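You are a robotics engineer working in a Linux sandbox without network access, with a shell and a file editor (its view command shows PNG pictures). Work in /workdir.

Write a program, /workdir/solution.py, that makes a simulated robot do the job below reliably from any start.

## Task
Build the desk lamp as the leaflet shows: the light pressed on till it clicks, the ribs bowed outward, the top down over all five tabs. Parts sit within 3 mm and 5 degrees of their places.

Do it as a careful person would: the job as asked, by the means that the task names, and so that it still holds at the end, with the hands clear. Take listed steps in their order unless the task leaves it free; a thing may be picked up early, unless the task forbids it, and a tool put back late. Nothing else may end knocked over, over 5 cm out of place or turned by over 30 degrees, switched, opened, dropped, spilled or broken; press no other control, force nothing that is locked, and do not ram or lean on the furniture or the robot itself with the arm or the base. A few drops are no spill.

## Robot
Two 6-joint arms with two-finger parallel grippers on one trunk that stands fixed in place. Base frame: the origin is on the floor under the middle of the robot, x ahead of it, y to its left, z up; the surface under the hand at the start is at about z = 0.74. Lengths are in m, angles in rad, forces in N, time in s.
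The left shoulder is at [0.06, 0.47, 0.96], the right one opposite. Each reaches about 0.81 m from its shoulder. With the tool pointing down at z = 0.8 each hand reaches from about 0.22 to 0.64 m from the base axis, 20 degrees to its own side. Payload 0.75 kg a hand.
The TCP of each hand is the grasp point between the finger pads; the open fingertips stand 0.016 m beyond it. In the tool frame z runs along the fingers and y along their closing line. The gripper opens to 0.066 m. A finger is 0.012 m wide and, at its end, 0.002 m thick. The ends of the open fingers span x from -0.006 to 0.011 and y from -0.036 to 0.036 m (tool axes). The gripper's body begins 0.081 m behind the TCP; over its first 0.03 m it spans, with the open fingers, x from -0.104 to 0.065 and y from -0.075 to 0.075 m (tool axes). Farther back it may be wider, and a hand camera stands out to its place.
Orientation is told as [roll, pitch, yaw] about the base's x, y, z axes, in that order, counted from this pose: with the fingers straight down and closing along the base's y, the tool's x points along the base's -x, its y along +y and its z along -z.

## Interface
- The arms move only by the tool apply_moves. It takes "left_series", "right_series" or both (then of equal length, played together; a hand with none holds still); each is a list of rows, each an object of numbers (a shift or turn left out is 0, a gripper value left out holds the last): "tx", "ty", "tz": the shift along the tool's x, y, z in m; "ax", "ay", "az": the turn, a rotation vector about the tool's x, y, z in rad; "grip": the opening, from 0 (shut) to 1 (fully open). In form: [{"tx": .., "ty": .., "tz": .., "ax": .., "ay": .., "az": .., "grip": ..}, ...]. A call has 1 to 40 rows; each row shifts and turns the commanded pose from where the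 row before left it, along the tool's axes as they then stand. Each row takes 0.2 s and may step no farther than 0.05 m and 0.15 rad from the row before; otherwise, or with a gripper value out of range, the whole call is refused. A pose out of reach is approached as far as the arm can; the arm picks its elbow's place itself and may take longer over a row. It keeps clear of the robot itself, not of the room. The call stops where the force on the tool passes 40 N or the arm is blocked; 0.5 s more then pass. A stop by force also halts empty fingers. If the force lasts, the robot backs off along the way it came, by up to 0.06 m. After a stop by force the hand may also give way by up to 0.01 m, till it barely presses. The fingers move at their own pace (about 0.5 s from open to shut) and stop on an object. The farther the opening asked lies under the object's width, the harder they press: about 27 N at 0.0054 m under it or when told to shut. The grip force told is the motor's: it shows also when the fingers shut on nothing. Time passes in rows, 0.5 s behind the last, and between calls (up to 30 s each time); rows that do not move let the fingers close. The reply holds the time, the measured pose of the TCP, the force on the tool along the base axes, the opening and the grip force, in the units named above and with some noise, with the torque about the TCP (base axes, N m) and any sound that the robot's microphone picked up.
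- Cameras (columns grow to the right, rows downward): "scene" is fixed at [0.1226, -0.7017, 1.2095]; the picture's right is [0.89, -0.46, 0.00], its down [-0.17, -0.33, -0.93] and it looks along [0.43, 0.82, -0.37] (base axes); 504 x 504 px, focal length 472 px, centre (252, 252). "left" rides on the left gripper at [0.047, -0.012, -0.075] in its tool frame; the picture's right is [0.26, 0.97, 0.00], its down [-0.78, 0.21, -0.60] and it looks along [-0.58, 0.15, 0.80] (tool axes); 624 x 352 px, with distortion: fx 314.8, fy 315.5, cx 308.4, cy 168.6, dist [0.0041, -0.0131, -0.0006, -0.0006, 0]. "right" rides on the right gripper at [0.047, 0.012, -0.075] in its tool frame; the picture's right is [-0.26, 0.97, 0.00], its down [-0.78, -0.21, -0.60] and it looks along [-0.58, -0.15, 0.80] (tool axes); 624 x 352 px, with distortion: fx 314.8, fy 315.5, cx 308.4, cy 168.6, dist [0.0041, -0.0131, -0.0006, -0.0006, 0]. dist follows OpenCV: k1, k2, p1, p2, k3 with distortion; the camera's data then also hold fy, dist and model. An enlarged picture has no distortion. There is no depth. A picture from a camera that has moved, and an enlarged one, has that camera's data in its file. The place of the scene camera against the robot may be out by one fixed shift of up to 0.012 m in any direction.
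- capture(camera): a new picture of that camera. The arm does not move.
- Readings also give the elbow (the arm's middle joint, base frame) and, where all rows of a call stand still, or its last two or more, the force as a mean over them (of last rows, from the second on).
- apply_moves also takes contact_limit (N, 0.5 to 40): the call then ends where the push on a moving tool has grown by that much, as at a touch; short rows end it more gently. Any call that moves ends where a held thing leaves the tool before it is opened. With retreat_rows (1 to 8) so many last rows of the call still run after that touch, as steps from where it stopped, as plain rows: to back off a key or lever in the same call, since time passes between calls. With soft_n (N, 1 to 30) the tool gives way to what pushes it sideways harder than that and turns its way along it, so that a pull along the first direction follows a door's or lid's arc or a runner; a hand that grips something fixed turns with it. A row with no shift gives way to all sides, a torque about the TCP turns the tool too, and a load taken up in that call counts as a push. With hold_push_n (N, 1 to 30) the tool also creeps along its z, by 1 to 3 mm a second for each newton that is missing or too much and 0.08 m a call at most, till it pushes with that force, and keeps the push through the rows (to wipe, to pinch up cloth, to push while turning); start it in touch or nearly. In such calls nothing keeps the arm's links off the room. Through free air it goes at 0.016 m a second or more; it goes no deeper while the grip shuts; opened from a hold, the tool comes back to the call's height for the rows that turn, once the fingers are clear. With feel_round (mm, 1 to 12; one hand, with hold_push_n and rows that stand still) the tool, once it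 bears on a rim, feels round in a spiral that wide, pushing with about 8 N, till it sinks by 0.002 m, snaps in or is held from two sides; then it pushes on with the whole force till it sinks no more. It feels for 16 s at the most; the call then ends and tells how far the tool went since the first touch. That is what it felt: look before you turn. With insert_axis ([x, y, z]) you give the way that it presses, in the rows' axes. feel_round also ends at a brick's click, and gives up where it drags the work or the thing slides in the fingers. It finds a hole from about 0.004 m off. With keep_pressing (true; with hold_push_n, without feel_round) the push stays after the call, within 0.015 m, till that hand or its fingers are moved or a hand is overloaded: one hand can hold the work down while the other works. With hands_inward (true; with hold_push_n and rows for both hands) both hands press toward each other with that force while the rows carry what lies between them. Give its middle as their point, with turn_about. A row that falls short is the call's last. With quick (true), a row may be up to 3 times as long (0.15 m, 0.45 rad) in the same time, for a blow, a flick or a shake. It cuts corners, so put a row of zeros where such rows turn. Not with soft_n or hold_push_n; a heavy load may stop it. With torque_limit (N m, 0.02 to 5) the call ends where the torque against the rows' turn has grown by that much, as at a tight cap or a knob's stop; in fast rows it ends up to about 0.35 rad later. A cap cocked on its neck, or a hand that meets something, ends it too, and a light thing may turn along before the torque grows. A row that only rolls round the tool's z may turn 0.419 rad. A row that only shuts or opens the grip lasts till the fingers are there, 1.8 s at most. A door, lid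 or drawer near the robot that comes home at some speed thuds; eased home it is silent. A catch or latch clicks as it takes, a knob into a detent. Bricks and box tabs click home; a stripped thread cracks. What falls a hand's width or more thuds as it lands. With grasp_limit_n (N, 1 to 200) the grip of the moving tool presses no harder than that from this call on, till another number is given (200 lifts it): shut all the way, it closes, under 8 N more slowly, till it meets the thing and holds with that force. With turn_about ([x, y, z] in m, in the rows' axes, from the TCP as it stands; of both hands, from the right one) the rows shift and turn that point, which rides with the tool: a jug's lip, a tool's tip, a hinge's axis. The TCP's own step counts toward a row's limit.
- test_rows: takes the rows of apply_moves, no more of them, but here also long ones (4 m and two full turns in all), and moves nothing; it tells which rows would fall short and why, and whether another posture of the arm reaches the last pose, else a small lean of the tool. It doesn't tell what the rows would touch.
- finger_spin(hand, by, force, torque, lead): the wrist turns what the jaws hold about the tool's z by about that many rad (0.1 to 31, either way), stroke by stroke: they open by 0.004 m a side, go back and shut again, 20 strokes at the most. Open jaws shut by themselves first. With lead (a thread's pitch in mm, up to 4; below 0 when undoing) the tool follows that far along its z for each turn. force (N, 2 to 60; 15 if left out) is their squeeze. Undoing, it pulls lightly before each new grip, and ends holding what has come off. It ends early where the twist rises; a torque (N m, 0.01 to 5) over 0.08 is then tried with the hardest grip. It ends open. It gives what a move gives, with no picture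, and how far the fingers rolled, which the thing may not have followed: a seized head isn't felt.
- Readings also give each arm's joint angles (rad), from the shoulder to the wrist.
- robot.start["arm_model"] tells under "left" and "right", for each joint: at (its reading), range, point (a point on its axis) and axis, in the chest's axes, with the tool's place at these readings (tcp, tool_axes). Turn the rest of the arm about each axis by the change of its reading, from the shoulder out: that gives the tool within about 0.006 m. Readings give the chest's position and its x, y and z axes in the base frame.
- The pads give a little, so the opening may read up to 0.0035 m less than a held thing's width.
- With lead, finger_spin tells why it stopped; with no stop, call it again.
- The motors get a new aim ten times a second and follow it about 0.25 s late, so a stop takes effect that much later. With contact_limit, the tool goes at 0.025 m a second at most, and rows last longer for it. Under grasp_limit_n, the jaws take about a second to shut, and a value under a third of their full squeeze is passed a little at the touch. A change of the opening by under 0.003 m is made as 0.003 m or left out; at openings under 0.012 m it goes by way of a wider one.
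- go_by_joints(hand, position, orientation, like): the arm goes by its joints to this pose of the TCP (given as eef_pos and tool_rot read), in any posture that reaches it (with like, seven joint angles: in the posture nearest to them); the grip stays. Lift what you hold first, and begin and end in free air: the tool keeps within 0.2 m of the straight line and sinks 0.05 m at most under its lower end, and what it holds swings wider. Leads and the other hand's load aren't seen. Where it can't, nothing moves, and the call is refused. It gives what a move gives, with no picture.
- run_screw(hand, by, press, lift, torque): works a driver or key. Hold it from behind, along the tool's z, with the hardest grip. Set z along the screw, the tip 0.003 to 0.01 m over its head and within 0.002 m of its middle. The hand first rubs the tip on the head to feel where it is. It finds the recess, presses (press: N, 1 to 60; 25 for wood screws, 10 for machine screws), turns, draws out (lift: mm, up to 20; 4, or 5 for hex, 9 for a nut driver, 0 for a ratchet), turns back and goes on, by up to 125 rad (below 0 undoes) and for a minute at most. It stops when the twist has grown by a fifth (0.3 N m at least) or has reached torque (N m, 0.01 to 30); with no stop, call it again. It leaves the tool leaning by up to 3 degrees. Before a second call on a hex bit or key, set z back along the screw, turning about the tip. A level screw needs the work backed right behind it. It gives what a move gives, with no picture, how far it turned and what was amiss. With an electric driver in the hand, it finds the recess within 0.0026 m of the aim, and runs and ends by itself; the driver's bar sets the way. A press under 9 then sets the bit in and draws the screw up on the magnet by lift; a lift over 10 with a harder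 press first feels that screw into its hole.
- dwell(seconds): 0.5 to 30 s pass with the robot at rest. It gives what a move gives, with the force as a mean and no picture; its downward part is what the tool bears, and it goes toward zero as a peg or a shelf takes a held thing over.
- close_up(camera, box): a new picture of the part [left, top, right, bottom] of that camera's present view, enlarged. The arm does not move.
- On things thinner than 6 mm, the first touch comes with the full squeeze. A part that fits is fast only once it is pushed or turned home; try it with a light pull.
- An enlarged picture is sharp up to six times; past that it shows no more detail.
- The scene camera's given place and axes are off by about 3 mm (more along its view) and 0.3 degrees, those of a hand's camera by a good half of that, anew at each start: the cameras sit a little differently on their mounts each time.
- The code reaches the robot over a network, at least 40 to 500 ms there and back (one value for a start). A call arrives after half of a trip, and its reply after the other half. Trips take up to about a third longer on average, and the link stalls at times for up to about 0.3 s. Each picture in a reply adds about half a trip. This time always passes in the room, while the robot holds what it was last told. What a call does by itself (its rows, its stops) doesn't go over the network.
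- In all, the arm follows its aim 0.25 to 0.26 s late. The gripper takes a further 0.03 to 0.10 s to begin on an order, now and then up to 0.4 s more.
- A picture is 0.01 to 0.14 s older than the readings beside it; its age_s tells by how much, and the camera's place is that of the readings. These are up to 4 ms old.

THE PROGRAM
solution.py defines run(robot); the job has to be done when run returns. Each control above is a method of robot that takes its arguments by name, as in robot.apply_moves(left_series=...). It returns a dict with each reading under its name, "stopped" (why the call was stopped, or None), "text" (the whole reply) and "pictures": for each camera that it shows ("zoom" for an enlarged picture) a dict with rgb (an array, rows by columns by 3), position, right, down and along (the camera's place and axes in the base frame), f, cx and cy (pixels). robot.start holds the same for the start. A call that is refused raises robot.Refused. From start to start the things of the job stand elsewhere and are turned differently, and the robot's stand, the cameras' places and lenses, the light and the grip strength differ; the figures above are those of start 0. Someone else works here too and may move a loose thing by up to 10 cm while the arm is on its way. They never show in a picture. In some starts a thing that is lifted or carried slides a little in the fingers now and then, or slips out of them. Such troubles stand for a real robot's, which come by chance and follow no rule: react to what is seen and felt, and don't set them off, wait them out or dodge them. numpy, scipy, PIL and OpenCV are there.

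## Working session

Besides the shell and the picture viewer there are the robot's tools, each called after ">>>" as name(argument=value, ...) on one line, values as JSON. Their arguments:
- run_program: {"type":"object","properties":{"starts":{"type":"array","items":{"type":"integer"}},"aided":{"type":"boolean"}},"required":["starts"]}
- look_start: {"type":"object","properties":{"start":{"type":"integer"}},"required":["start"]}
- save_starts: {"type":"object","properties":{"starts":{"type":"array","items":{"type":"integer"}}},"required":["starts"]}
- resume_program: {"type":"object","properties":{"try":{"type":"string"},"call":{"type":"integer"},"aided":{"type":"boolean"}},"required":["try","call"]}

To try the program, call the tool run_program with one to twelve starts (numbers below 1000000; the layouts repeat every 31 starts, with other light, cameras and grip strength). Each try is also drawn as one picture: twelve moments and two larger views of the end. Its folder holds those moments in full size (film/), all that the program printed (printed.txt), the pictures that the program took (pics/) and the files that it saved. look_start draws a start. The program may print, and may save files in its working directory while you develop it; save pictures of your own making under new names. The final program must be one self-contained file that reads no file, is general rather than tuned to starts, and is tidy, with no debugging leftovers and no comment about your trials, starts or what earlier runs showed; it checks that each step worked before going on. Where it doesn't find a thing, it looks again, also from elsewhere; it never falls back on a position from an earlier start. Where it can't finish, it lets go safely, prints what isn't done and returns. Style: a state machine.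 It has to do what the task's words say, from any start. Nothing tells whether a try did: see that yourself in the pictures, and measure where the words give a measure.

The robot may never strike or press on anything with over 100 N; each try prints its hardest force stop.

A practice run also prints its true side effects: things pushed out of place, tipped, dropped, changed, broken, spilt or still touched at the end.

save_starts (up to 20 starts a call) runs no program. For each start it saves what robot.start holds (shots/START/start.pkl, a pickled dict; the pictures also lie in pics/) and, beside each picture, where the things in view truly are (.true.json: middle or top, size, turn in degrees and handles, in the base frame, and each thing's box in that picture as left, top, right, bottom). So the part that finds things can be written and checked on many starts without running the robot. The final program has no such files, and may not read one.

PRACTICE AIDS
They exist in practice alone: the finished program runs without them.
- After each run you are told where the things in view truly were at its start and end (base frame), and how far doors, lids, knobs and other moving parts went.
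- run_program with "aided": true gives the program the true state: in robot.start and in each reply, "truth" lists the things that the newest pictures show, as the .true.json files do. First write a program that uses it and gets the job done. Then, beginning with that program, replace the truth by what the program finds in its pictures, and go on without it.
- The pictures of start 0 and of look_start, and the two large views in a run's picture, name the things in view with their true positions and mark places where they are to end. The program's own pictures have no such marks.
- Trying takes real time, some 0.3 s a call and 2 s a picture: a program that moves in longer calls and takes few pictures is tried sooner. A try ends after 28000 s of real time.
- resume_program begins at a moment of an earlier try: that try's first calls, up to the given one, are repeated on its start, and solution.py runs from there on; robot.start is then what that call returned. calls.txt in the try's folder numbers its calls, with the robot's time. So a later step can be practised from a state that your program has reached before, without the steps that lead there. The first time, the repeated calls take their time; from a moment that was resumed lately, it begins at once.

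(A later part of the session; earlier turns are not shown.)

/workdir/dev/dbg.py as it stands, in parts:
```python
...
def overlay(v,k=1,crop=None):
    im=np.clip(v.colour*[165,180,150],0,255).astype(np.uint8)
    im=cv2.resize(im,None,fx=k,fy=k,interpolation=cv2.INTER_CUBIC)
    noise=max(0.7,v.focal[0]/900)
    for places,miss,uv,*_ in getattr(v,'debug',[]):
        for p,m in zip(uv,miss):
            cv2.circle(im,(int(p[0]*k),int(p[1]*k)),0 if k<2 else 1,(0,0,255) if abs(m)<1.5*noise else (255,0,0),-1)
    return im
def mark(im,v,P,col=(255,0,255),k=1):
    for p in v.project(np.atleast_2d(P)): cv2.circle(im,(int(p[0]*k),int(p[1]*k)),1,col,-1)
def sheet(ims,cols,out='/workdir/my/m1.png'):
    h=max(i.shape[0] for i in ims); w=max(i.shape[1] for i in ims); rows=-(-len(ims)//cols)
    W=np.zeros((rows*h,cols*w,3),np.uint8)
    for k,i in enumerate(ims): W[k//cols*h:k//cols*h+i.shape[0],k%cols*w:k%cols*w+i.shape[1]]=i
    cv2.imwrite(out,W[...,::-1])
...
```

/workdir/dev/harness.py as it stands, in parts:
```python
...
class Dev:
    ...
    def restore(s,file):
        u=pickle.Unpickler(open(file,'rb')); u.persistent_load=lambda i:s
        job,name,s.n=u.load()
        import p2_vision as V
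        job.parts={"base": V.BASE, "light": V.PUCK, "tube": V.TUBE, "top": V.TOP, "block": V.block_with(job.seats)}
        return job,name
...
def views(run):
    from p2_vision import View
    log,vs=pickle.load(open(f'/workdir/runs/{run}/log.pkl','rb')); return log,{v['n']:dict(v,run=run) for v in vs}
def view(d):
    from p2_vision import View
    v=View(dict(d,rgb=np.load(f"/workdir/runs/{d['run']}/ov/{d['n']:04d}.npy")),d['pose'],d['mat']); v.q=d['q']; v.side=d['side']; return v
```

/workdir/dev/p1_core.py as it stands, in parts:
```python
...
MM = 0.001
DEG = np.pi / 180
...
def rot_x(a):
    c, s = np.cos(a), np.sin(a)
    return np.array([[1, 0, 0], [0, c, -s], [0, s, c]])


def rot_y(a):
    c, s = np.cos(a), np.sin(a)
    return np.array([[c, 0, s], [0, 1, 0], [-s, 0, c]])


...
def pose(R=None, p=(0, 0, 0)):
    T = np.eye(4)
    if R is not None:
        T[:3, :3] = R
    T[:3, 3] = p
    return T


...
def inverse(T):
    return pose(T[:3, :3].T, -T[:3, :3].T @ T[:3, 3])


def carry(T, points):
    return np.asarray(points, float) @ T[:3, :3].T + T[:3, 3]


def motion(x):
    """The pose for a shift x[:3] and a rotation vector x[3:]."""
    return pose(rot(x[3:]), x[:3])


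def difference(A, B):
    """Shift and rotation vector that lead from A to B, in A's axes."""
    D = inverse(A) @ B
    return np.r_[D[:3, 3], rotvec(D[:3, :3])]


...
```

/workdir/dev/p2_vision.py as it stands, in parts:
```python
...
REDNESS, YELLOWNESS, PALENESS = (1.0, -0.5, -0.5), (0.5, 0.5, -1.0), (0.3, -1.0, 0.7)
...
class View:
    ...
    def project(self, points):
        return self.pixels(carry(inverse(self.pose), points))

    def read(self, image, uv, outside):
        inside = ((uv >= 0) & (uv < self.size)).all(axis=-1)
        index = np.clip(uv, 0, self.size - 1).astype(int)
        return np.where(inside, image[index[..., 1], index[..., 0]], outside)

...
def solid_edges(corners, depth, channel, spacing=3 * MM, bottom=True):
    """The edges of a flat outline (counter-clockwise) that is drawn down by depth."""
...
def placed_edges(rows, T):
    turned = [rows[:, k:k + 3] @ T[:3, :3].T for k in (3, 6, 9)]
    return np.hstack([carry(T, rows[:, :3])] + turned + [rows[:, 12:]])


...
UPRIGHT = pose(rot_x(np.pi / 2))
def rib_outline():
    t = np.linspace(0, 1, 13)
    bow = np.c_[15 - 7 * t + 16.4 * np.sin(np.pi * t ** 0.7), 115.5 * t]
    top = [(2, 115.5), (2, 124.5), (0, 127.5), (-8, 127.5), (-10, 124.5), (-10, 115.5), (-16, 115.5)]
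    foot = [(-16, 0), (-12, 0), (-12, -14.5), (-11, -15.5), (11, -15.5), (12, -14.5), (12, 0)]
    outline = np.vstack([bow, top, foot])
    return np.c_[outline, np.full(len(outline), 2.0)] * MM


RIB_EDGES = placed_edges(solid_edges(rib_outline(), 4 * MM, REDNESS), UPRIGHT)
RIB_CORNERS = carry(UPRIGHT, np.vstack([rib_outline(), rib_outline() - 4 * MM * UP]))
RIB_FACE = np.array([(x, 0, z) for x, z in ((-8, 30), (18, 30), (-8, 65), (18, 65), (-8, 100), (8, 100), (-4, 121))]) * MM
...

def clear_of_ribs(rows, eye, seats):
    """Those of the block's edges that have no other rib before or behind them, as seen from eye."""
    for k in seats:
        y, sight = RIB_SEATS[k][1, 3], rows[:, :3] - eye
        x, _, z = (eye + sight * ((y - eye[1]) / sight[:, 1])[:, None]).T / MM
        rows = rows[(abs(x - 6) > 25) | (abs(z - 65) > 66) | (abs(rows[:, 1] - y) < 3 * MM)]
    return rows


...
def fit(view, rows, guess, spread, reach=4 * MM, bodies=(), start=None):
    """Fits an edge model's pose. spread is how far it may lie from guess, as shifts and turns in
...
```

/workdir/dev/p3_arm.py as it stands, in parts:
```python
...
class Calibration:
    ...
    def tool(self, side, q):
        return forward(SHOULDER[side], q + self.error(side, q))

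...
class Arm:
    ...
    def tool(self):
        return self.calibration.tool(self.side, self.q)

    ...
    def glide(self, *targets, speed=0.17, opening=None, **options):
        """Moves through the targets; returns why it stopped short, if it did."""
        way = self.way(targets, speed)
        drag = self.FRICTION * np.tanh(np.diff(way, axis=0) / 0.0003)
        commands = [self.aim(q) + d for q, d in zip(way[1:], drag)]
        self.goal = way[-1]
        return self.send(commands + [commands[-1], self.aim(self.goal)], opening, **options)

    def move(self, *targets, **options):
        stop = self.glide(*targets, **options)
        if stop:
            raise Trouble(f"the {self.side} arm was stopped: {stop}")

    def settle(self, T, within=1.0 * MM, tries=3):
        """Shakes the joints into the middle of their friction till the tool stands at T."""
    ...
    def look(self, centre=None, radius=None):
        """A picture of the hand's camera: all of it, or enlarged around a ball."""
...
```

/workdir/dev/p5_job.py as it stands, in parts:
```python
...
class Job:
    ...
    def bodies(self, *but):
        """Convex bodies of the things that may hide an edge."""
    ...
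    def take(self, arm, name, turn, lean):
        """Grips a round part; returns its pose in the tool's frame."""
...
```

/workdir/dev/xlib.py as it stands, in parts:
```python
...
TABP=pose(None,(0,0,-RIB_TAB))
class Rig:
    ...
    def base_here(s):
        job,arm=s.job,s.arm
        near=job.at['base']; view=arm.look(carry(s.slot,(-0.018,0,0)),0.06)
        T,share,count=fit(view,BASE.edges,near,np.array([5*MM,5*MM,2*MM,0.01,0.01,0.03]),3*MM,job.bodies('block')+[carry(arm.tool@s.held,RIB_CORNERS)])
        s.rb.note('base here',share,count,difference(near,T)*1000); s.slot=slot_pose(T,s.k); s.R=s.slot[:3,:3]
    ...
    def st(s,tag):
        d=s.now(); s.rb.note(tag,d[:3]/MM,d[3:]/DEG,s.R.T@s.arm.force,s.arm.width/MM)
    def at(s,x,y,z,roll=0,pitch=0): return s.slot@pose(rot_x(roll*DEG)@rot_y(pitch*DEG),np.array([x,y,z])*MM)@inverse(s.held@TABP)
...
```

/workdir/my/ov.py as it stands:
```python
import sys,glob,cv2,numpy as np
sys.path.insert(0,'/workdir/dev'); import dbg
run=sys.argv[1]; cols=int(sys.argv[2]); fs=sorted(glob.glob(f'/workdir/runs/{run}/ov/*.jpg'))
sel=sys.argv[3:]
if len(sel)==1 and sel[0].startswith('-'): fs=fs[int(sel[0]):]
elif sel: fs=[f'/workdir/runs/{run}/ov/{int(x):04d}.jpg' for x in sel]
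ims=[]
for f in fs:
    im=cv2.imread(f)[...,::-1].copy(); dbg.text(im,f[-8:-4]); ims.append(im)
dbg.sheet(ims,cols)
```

View /workdir/my/m1.png

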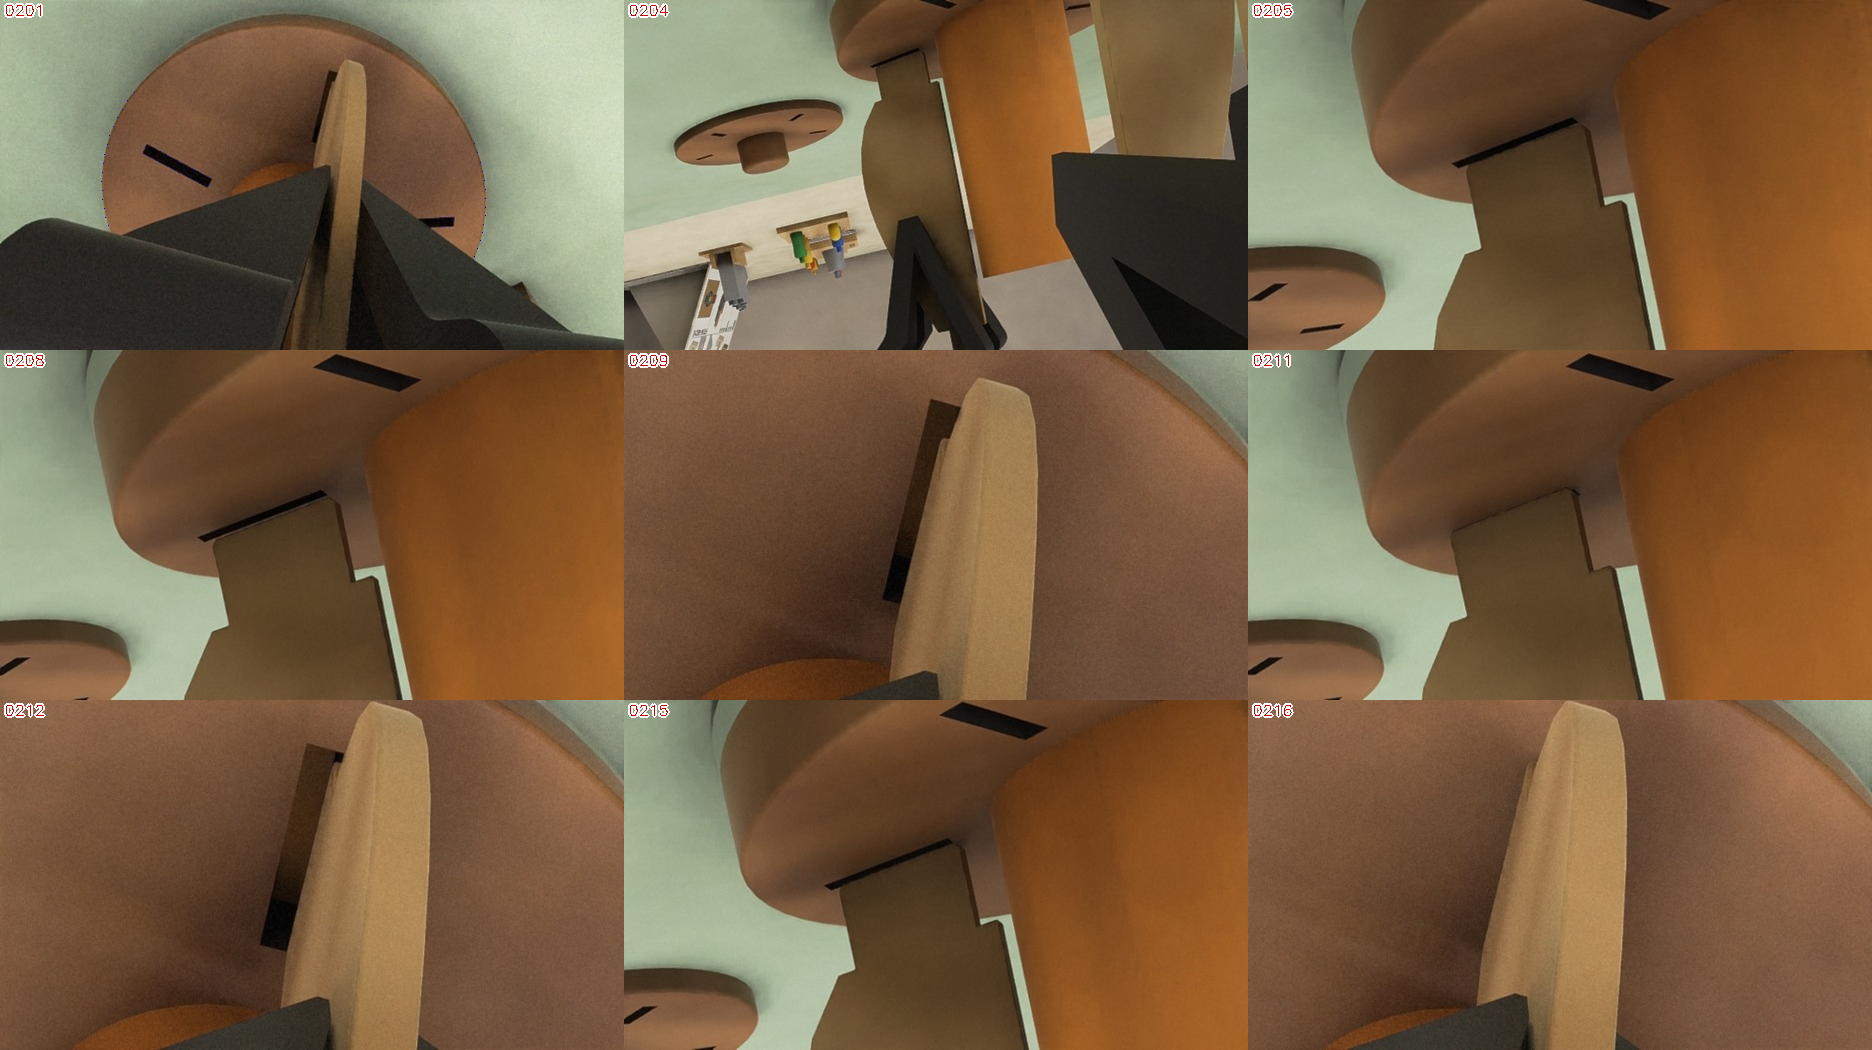

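```bash
cd /workdir/dev && cat > t1.py <<'EOF'
import harness,dbg
from xlib import *
log,vs=harness.views('032_start12')
X=type('X',(),{'note':lambda s,*a:print(a)})()
job=harness.Dev.restore(X,'/workdir/runs/028_start12/ck_0200_insert_rib.pkl')[0]
np.set_printoptions(precision=2,suppress=True)
rib=job.left.tool@job.held
ims=[]
v=harness.view(vs[204]); print(v.focal)
dbg.sheet([dbg.overlay(v,3)],1)
print(v.project(carry(rib,np.array([(12,-2,0),(-12,-2,0),(-16,-2,0),(15,-2,0),(12,-2,-15.5),(-12,-2,-15.5)])*MM))*3)
EOF
python3 t1.py
```

```text
[710.2 710.2]
[[807.51 246.32]
 [951.41 193.94]
 [976.29 184.89]
 [790.14 252.64]
 [787.06 147.62]
 [931.01  91.84]]
```

View /workdir/my/m1.png

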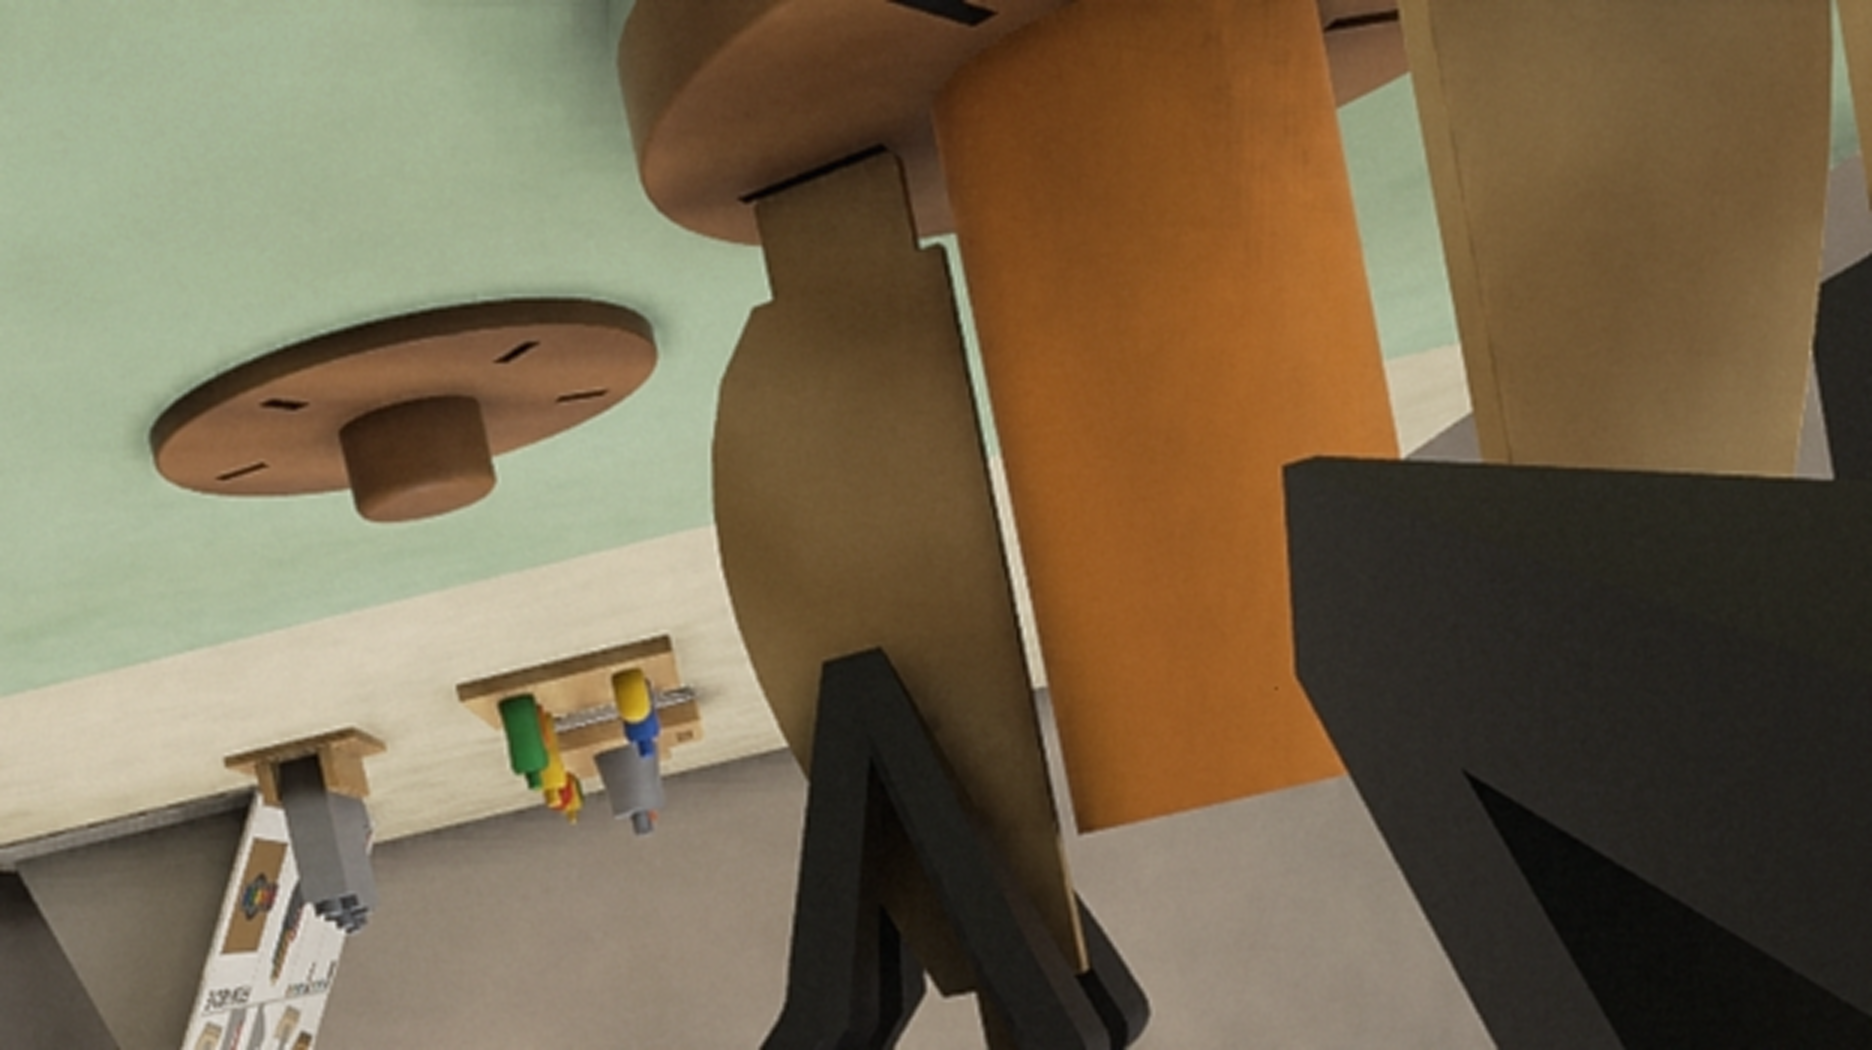

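```bash
cd /workdir/dev && cat > t1.py <<'EOF'
import harness,dbg
from xlib import *
log,vs=harness.views('032_start12')
X=type('X',(),{'note':lambda s,*a:print(a)})()
job=harness.Dev.restore(X,'/workdir/runs/028_start12/ck_0200_insert_rib.pkl')[0]
np.set_printoptions(precision=2,suppress=True)
rib=job.left.tool@job.held
v=harness.view(vs[204])
# shift by manual correspondences
P=np.array([(12,-2,0),(-12,-2,0),(15,-2,0),(12,-2,-15),(-16,-2,115.5),(8,-2,115.5)])*MM
uv=np.array([(772,302),(917,252),(753,308),(757,206),(1079,971),(945,996)])/3
def res(x): return np.r_[(v.project(carry(rib@motion(x),P))-uv).ravel(),x[3:]/0.01]
r=least_squares(res,np.zeros(6),x_scale=0.01); T=rib@motion(r.x); print(r.x*1000,r.fun)
def rect(v,T,k=10,y=-2):
    x,z=np.meshgrid(np.arange(-25,40,1/k),np.arange(135,-22,-1/k)); 
    uv=v.project(carry(T,np.stack([x,0*x+y,z],-1)*MM)).astype(np.float32)-0.5
    im=cv2.remap(dbg.overlay(v),uv[...,0],uv[...,1],cv2.INTER_CUBIC)
    im=np.clip(im.astype(float)*1.5,0,255).astype(np.uint8)
    o=rib_outline()/MM
    for a in o: cv2.circle(im,(int((a[0]+25)*k),int((135-a[1])*k)),2,(255,0,0),-1)
    return im
ims=[rect(v,T,7)]
for n in (205,208,211): 
    w=harness.view(vs[n]); ims.append(rect(w,T,7))
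dbg.sheet(ims,4)
EOF
python3 t1.py
```

```text
[ 7.12 -0.74  6.6  -1.44  3.77  0.39] [ 0.53 -0.14 -0.61  0.01  1.16 -0.14 -0.97  0.36  1.33 -0.35 -1.46  0.27
 -0.14  0.38  0.04]
```

View /workdir/my/m1.png

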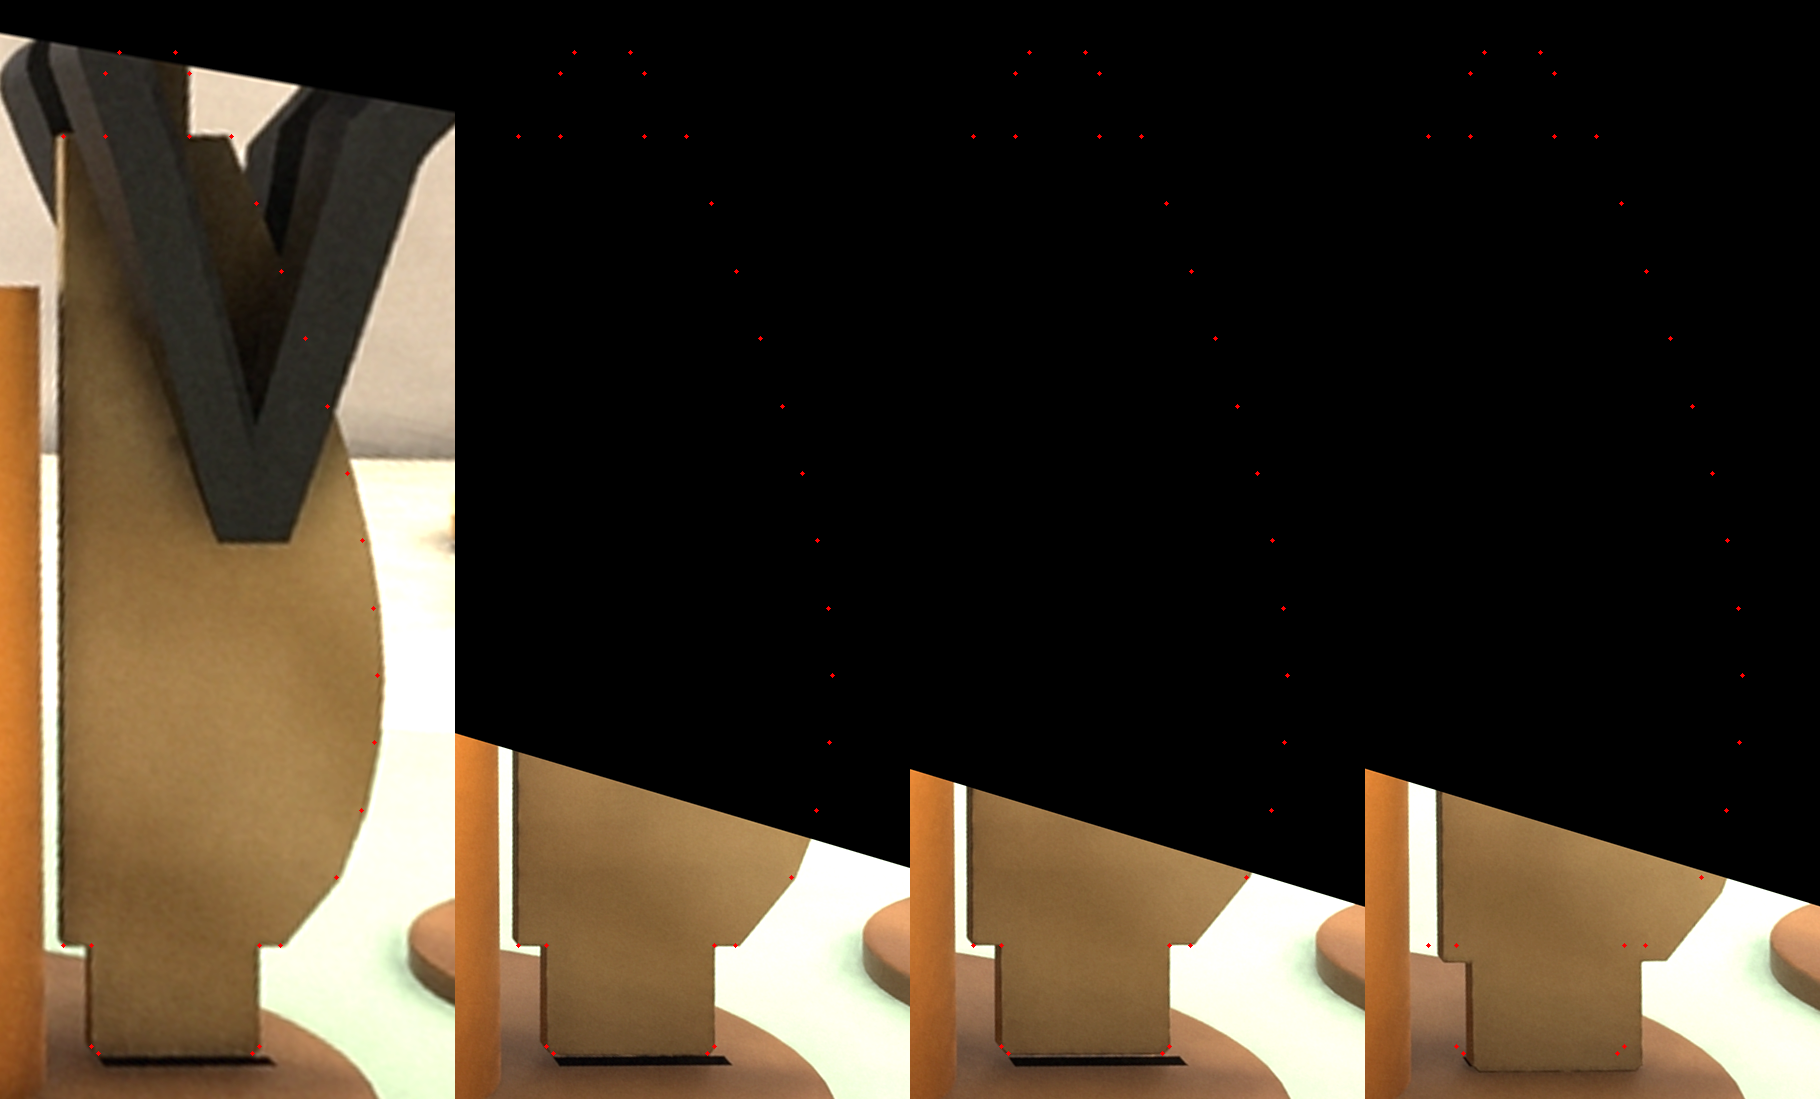

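```bash
cd /workdir/dev && sed -i 's/16.4 \* np.sin/17 * np.sin/; s/(-12, -14.5), (-11, -15.5), (11, -15.5), (12, -14.5)/(-12, -15), (-11.5, -15.5), (11.5, -15.5), (12, -15)/' p2_vision.py && cat > x2.py <<'EOF'
from xlib import *
def experiment(job):
    g=Rig(job); arm=g.arm; rb=g.rb
    arm.move(g.at(8,0,10),g.at(70,0,10),speed=0.06)
    rib=arm.tool@g.held
    arm.look(); arm.look(carry(rib,(0.012,0,0.0)),0.005); arm.look(carry(rib,(0.01,0,0.02)),0.02); arm.look(carry(rib,(0.0,0,0.115)),0.012)
    arm.move(g.at(8,0,10),speed=0.06)
    arm.look(); rib=arm.tool@g.held; arm.look(carry(rib,(0.012,0,0.0)),0.005)
    job.held=g.held=g.held@TABP@pose(rot_x(-0.012)@rot_y(0.012),(-2.2*MM,-2.4*MM,0.3*MM))@inverse(TABP)
    arm.move(g.at(0,0,3),speed=0.04); g.base_here()
    rng=np.random.default_rng(0)
    for k in range(14):
        dx,dy=(0,0) if k<2 else rng.uniform(-1,1,2)*(1.5,1.0)
        arm.move(g.at(dx,dy,5),speed=0.04); arm.settle(g.at(dx,dy,4),1*MM,1)
        arm.glide(g.at(dx,dy,-3),speed=0.02); g.st('down %.1f %.1f'%(dx,dy))
        arm.look(g.slot[:3,3],0.02)
EOF
```

```text
(no output)
```

>>> resume_program(try="028_start12", call=200, aided=true)

```text
start 12: the program ran to its end; ended at 438 s after 66 calls; force stops 0; side effects: lamp rib4 is still touched; picture: runs/033_start12/film.png
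truly, at the start (base frame, m): lamp base middle [0.325, 0.133, 0.756], turned -176.0 degrees; shade tube middle [0.561, 0.191, 0.795], turned -163.0 degrees; plywood rib middle [0.501, 0.036, 0.816], turned 164.0 degrees; plywood rib middle [0.488, -0.009, 0.816], turned 164.0 degrees; plywood rib middle [0.475, -0.053, 0.816], turned 164.0 degrees; plywood rib middle [0.462, -0.097, 0.816], turned 164.0 degrees; plywood rib middle [0.449, -0.141, 0.816], turned 164.0 degrees; lamp top middle [0.673, 0.46, 0.753], turned -41.0 degrees; puck light middle [0.398, 0.263, 0.753], turned -61.0 degrees; slotted block middle [0.482, -0.055, 0.75], turned -106.0 degrees
truly, at the end (base frame, m): lamp base middle [0.429, 0.29, 0.756], turned -177.0 degrees; shade tube middle [0.429, 0.29, 0.82], turned -161.0 degrees; plywood rib middle [0.411, 0.17, 0.816], turned 162.0 degrees; plywood rib middle [0.397, 0.126, 0.816], turned 162.0 degrees; plywood rib middle [0.383, 0.083, 0.816], turned 162.0 degrees; plywood rib middle [0.369, 0.039, 0.816], turned 162.0 degrees; plywood rib middle [0.48, 0.31, 0.831], turned 21.0 degrees; lamp top middle [0.56, 0.464, 0.753], turned -42.0 degrees; slotted block middle [0.39, 0.081, 0.75], turned -108.0 degrees; leaflet middle [0.751, 0.02, 0.873], turned -82.0 degrees
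```

```bash
cd /workdir && grep -v 'inch\|settle' runs/033_start12/notes.txt | cut -c1-200; python3 my/ov.py 033_start12 3 202 203 204 205 207 208
```

```text
200|341 resumed (np.float64(0.0030014912854523703), '/workdir/runs/028_start12/ck_0200_insert_rib.pkl') /workdir/runs/033_start12
210|351 base here 0.969 62 [0.4 -0.5 0.7 -3.6 -5.0 2.8]
213|357 down 0.0 0.0 [0.5 0.1 -2.3] [-0.03 -0.03 0.10] [-1.6 0.1 -0.8] 2.9
217|363 down 0.0 0.0 [0.4 -0.1 -4.1] [0.10 0.12 0.04] [0.55 -0.22 -0.90] 2.9
221|369 down 0.4 -0.5 [-0.2 0.0 -4.3] [-0.03 0.04 0.22] [1.48 -0.59 -0.91] 2.9
225|375 down -1.4 -1.0 [-1.7 -2.0 -0.4] [-0.23 0.01 -0.16] [-0.6 1.4 2.0] 2.9
229|382 down 0.9 0.8 [0.6 0.5 -4.6] [-0.00 0.01 0.02] [0.61 -0.35 -0.80] 2.9
233|388 down 0.3 0.5 [0.5 0.4 -3.9] [-0.05 -0.02 0.02] [0.4 -0.0 -1.6] 2.9
237|394 down 0.1 0.9 [0.5 0.2 -5.0] [-0.15 -0.07 0.09] [1.9 -1.0 -0.5] 2.9
241|400 down 0.9 -1.0 [0.5 -0.2 -2.9] [0.05 0.13 0.11] [-1.07 1.39 -1.29] 2.9
245|406 down 1.1 -0.9 [1.0 -0.4 -4.6] [0.09 0.09 0.22] [0.3 -0.5 -1.6] 2.9
249|412 down 0.7 -0.6 [0.7 -0.2 -4.2] [-0.03 0.07 0.26] [-0.21 0.30 -0.80] 2.9
253|419 down 1.1 0.1 [0.5 0.2 -5.8] [0.05 0.12 0.03] [0.25 -1.28 0.09] 2.9
257|425 down -0.6 -0.2 [0.1 -0.0 -4.1] [0.02 0.12 0.24] [0.4 -0.6 -1.8] 2.9
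261|431 down -1.4 -0.8 [-2.0 -1.3 -0.9] [-0.33 -0.13 -0.09] [-2.1 2.4 -0.4] 2.9
265|437 down 0.5 0.3 [0.8 0.3 -4.7] [-0.18 -0.10 -0.06] [0.37 -1.22 -1.11] 2.9
```

View /workdir/my/m1.png

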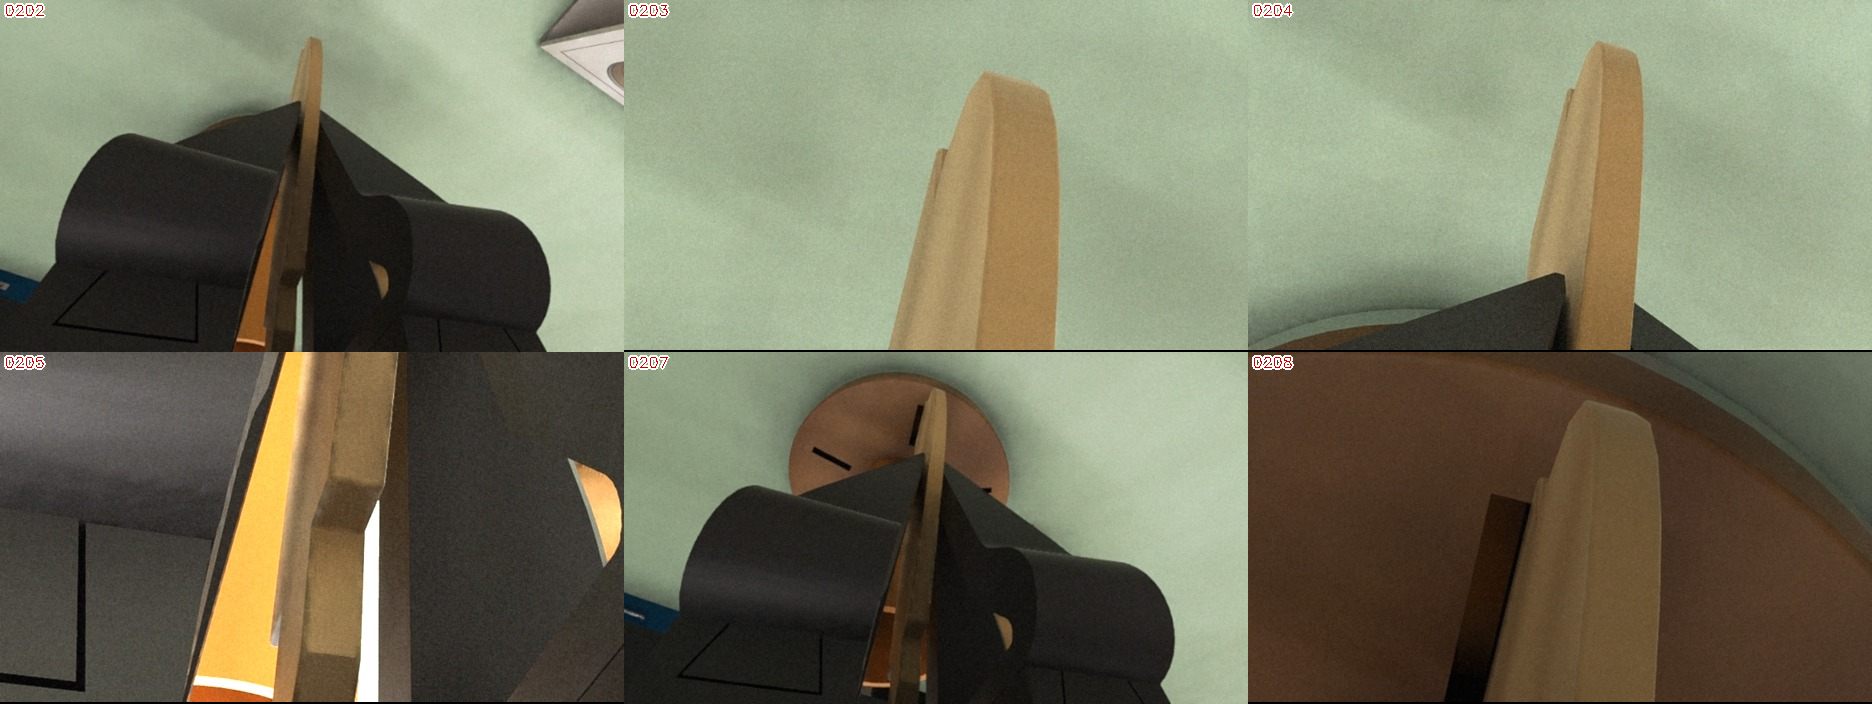

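```bash
cd /workdir/dev && python3 - <<'EOF'
s=open('p2_vision.py').read()
s=s.replace('''RIB_CORNERS = carry''','''RIB_FINE_EDGES = placed_edges(solid_edges(rib_outline(), 4 * MM, REDNESS, 0.5 * MM), UPRIGHT)
RIB_CORNERS = carry''')
s=s.replace('''def clear_of_ribs(''','''def rib_silhouette(eye):
    """Those of a rib's edges that have no other part of it before or behind them, as seen from eye."""
    rows = RIB_FINE_EDGES
    sight = rows[:, :3] + 0.15 * MM * (rows[:, 6:9] + rows[:, 9:12]) - eye
    ways = (np.linspace(-2, 2, 21)[:, None] * MM - eye[1]) / sight[:, 1]
    x, _, z = np.moveaxis(eye + sight * ways[..., None], -1, 0) / MM
    face = cv2.fillPoly(np.zeros((1600, 600), np.uint8), [np.int32(rib_outline()[:, :2] / MM * 10 + 200)], 1)
    return rows[~face[np.int32(z * 10 + 200).clip(0, 1599), np.int32(x * 10 + 200).clip(0, 599)].any(axis=0)]


def clear_of_ribs(''')
open('p2_vision.py','w').write(s)
EOF
cat > t1.py <<'EOF'
import harness,dbg
from xlib import *
log,vs=harness.views('033_start12')
X=type('X',(),{'note':lambda s,*a:print(a)})()
job=harness.Dev.restore(X,'/workdir/runs/028_start12/ck_0200_insert_rib.pkl')[0]
np.set_printoptions(precision=2,suppress=True)
good=job.held@TABP@pose(rot_x(-0.012)@rot_y(0.012),(-2.2*MM,-2.4*MM,0.3*MM))@inverse(TABP)@pose(None,(-0.4*MM,0,0))
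ims=[]
for seq in ((202,204),(202,203),(207,208)):
  held=job.held
  for n in seq:
    v=harness.view(vs[n]); tool=job.calibration.tool('left',v.q); T=tool@held
    spread=np.array([3*MM,3*MM,1.5*MM,0.012,0.02,0.012]) if n==seq[0] else np.array([1*MM,1*MM,0.5*MM,0.005,0.007,0.007])
    rows=rib_silhouette(carry(inverse(T),v.pose[:3,3]))
    T,share,count=fit(v,rows,T,spread,2.5*MM if n==seq[0] else 1.0*MM)
    held=inverse(tool)@T; d=difference(good@TABP,held@TABP)
    print(n,len(rows),share,count,d[:3]/MM,d[3:]/DEG)
    im=dbg.overlay(v,2); dbg.mark(im,v,carry(T,rows[:,:3]),k=2,col=(255,255,0)) if 0 else None; ims.append(im[:,300:930])
dbg.sheet(ims,3)
EOF
python3 t1.py
```

```text
202 662 0.6714975845410628 278 [ 1.54  2.03 -0.87] [ 0.39 -0.23 -0.11]
204 667 0.9796747967479674 241 [ 1.57  2.05 -0.95] [ 0.43 -0.14 -0.02]
202 662 0.6714975845410628 278 [ 1.54  2.03 -0.87] [ 0.39 -0.23 -0.11]
203 667 0.9560439560439561 174 [ 1.59  2.05 -0.95] [ 0.42 -0.12 -0.03]
207 662 0.3393316195372751 132 [ 0.98  2.1  -2.41] [0.34 1.09 0.12]
208 680 0.6262626262626263 124 [ 1.11  1.95 -2.48] [0.26 1.07 0.21]
```

View /workdir/my/m1.png

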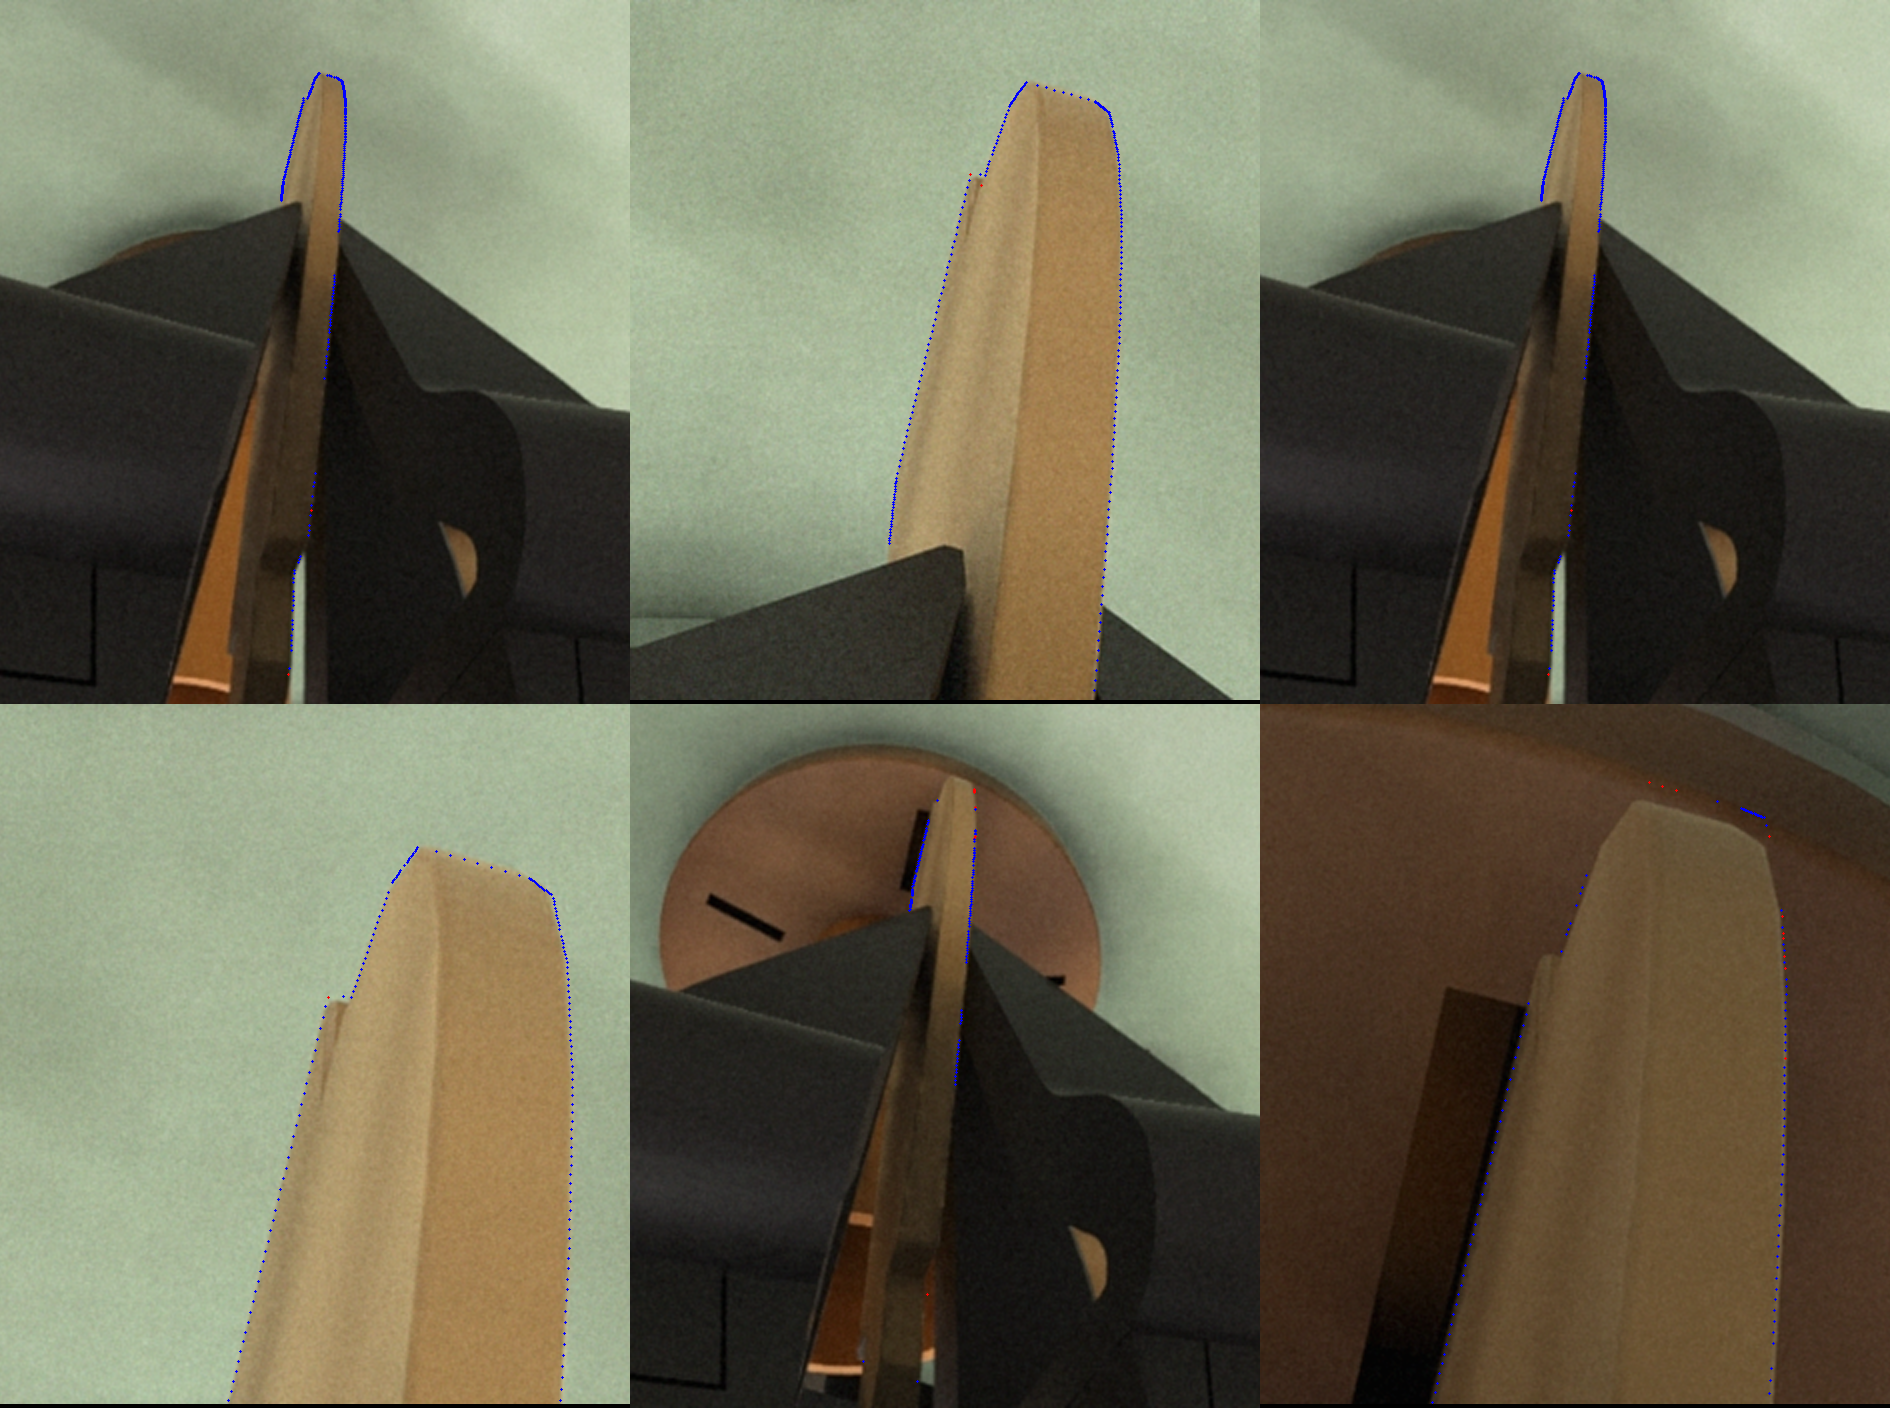

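```bash
cd /workdir/dev && cat > t1.py <<'EOF'
import harness,dbg
from xlib import *
log,vs=harness.views('032_start12')
X=type('X',(),{'note':lambda s,*a:print(a)})()
job=harness.Dev.restore(X,'/workdir/runs/028_start12/ck_0200_insert_rib.pkl')[0]
np.set_printoptions(precision=2,suppress=True)
arm=job.left
v=harness.view(vs[201]); near=job.at['base']; tool=job.calibration.tool('left',v.q)
T,share,count=fit(v,BASE.edges,near,np.array([5*MM,5*MM,2*MM,0.01,0.01,0.03]),3*MM,job.bodies('block')+[carry(tool@job.held,RIB_CORNERS)])
ims=[]
L={n:r for n,name,k,r,tag in log}
for n in (201,209,212):
    v=harness.view(vs[n]); tool=job.calibration.tool('left',v.q)
    im=dbg.overlay(v,2); dbg.mark(im,v,carry(T,BASE.edges[:,:3]),k=2); dbg.mark(im,v,carry(tool@job.held,rib_silhouette(carry(inverse(tool@job.held),v.pose[:3,3]))[::4,:3]),k=2,col=(0,255,255)); ims.append(im[:,200:1000])
    m=max(k for k in L if k<n and 'left_eef_pos' in L[k]) if n>201 else None
    if m:
        arm.take(L[m]); print(n,m,difference(tool,arm.tool)*1000)
    if n in L and 'left_eef_pos' in L[n]: arm.take(L[n]); print(n,'same',difference(tool,arm.tool)*1000)
dbg.sheet(ims,3)
EOF
python3 t1.py
```

```text
209 207 [ 1.12 -1.89 -0.24  1.25 -1.54 -1.15]
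212 210 [ 1.58 -1.97 -0.16  2.26 -0.13  1.14]
```

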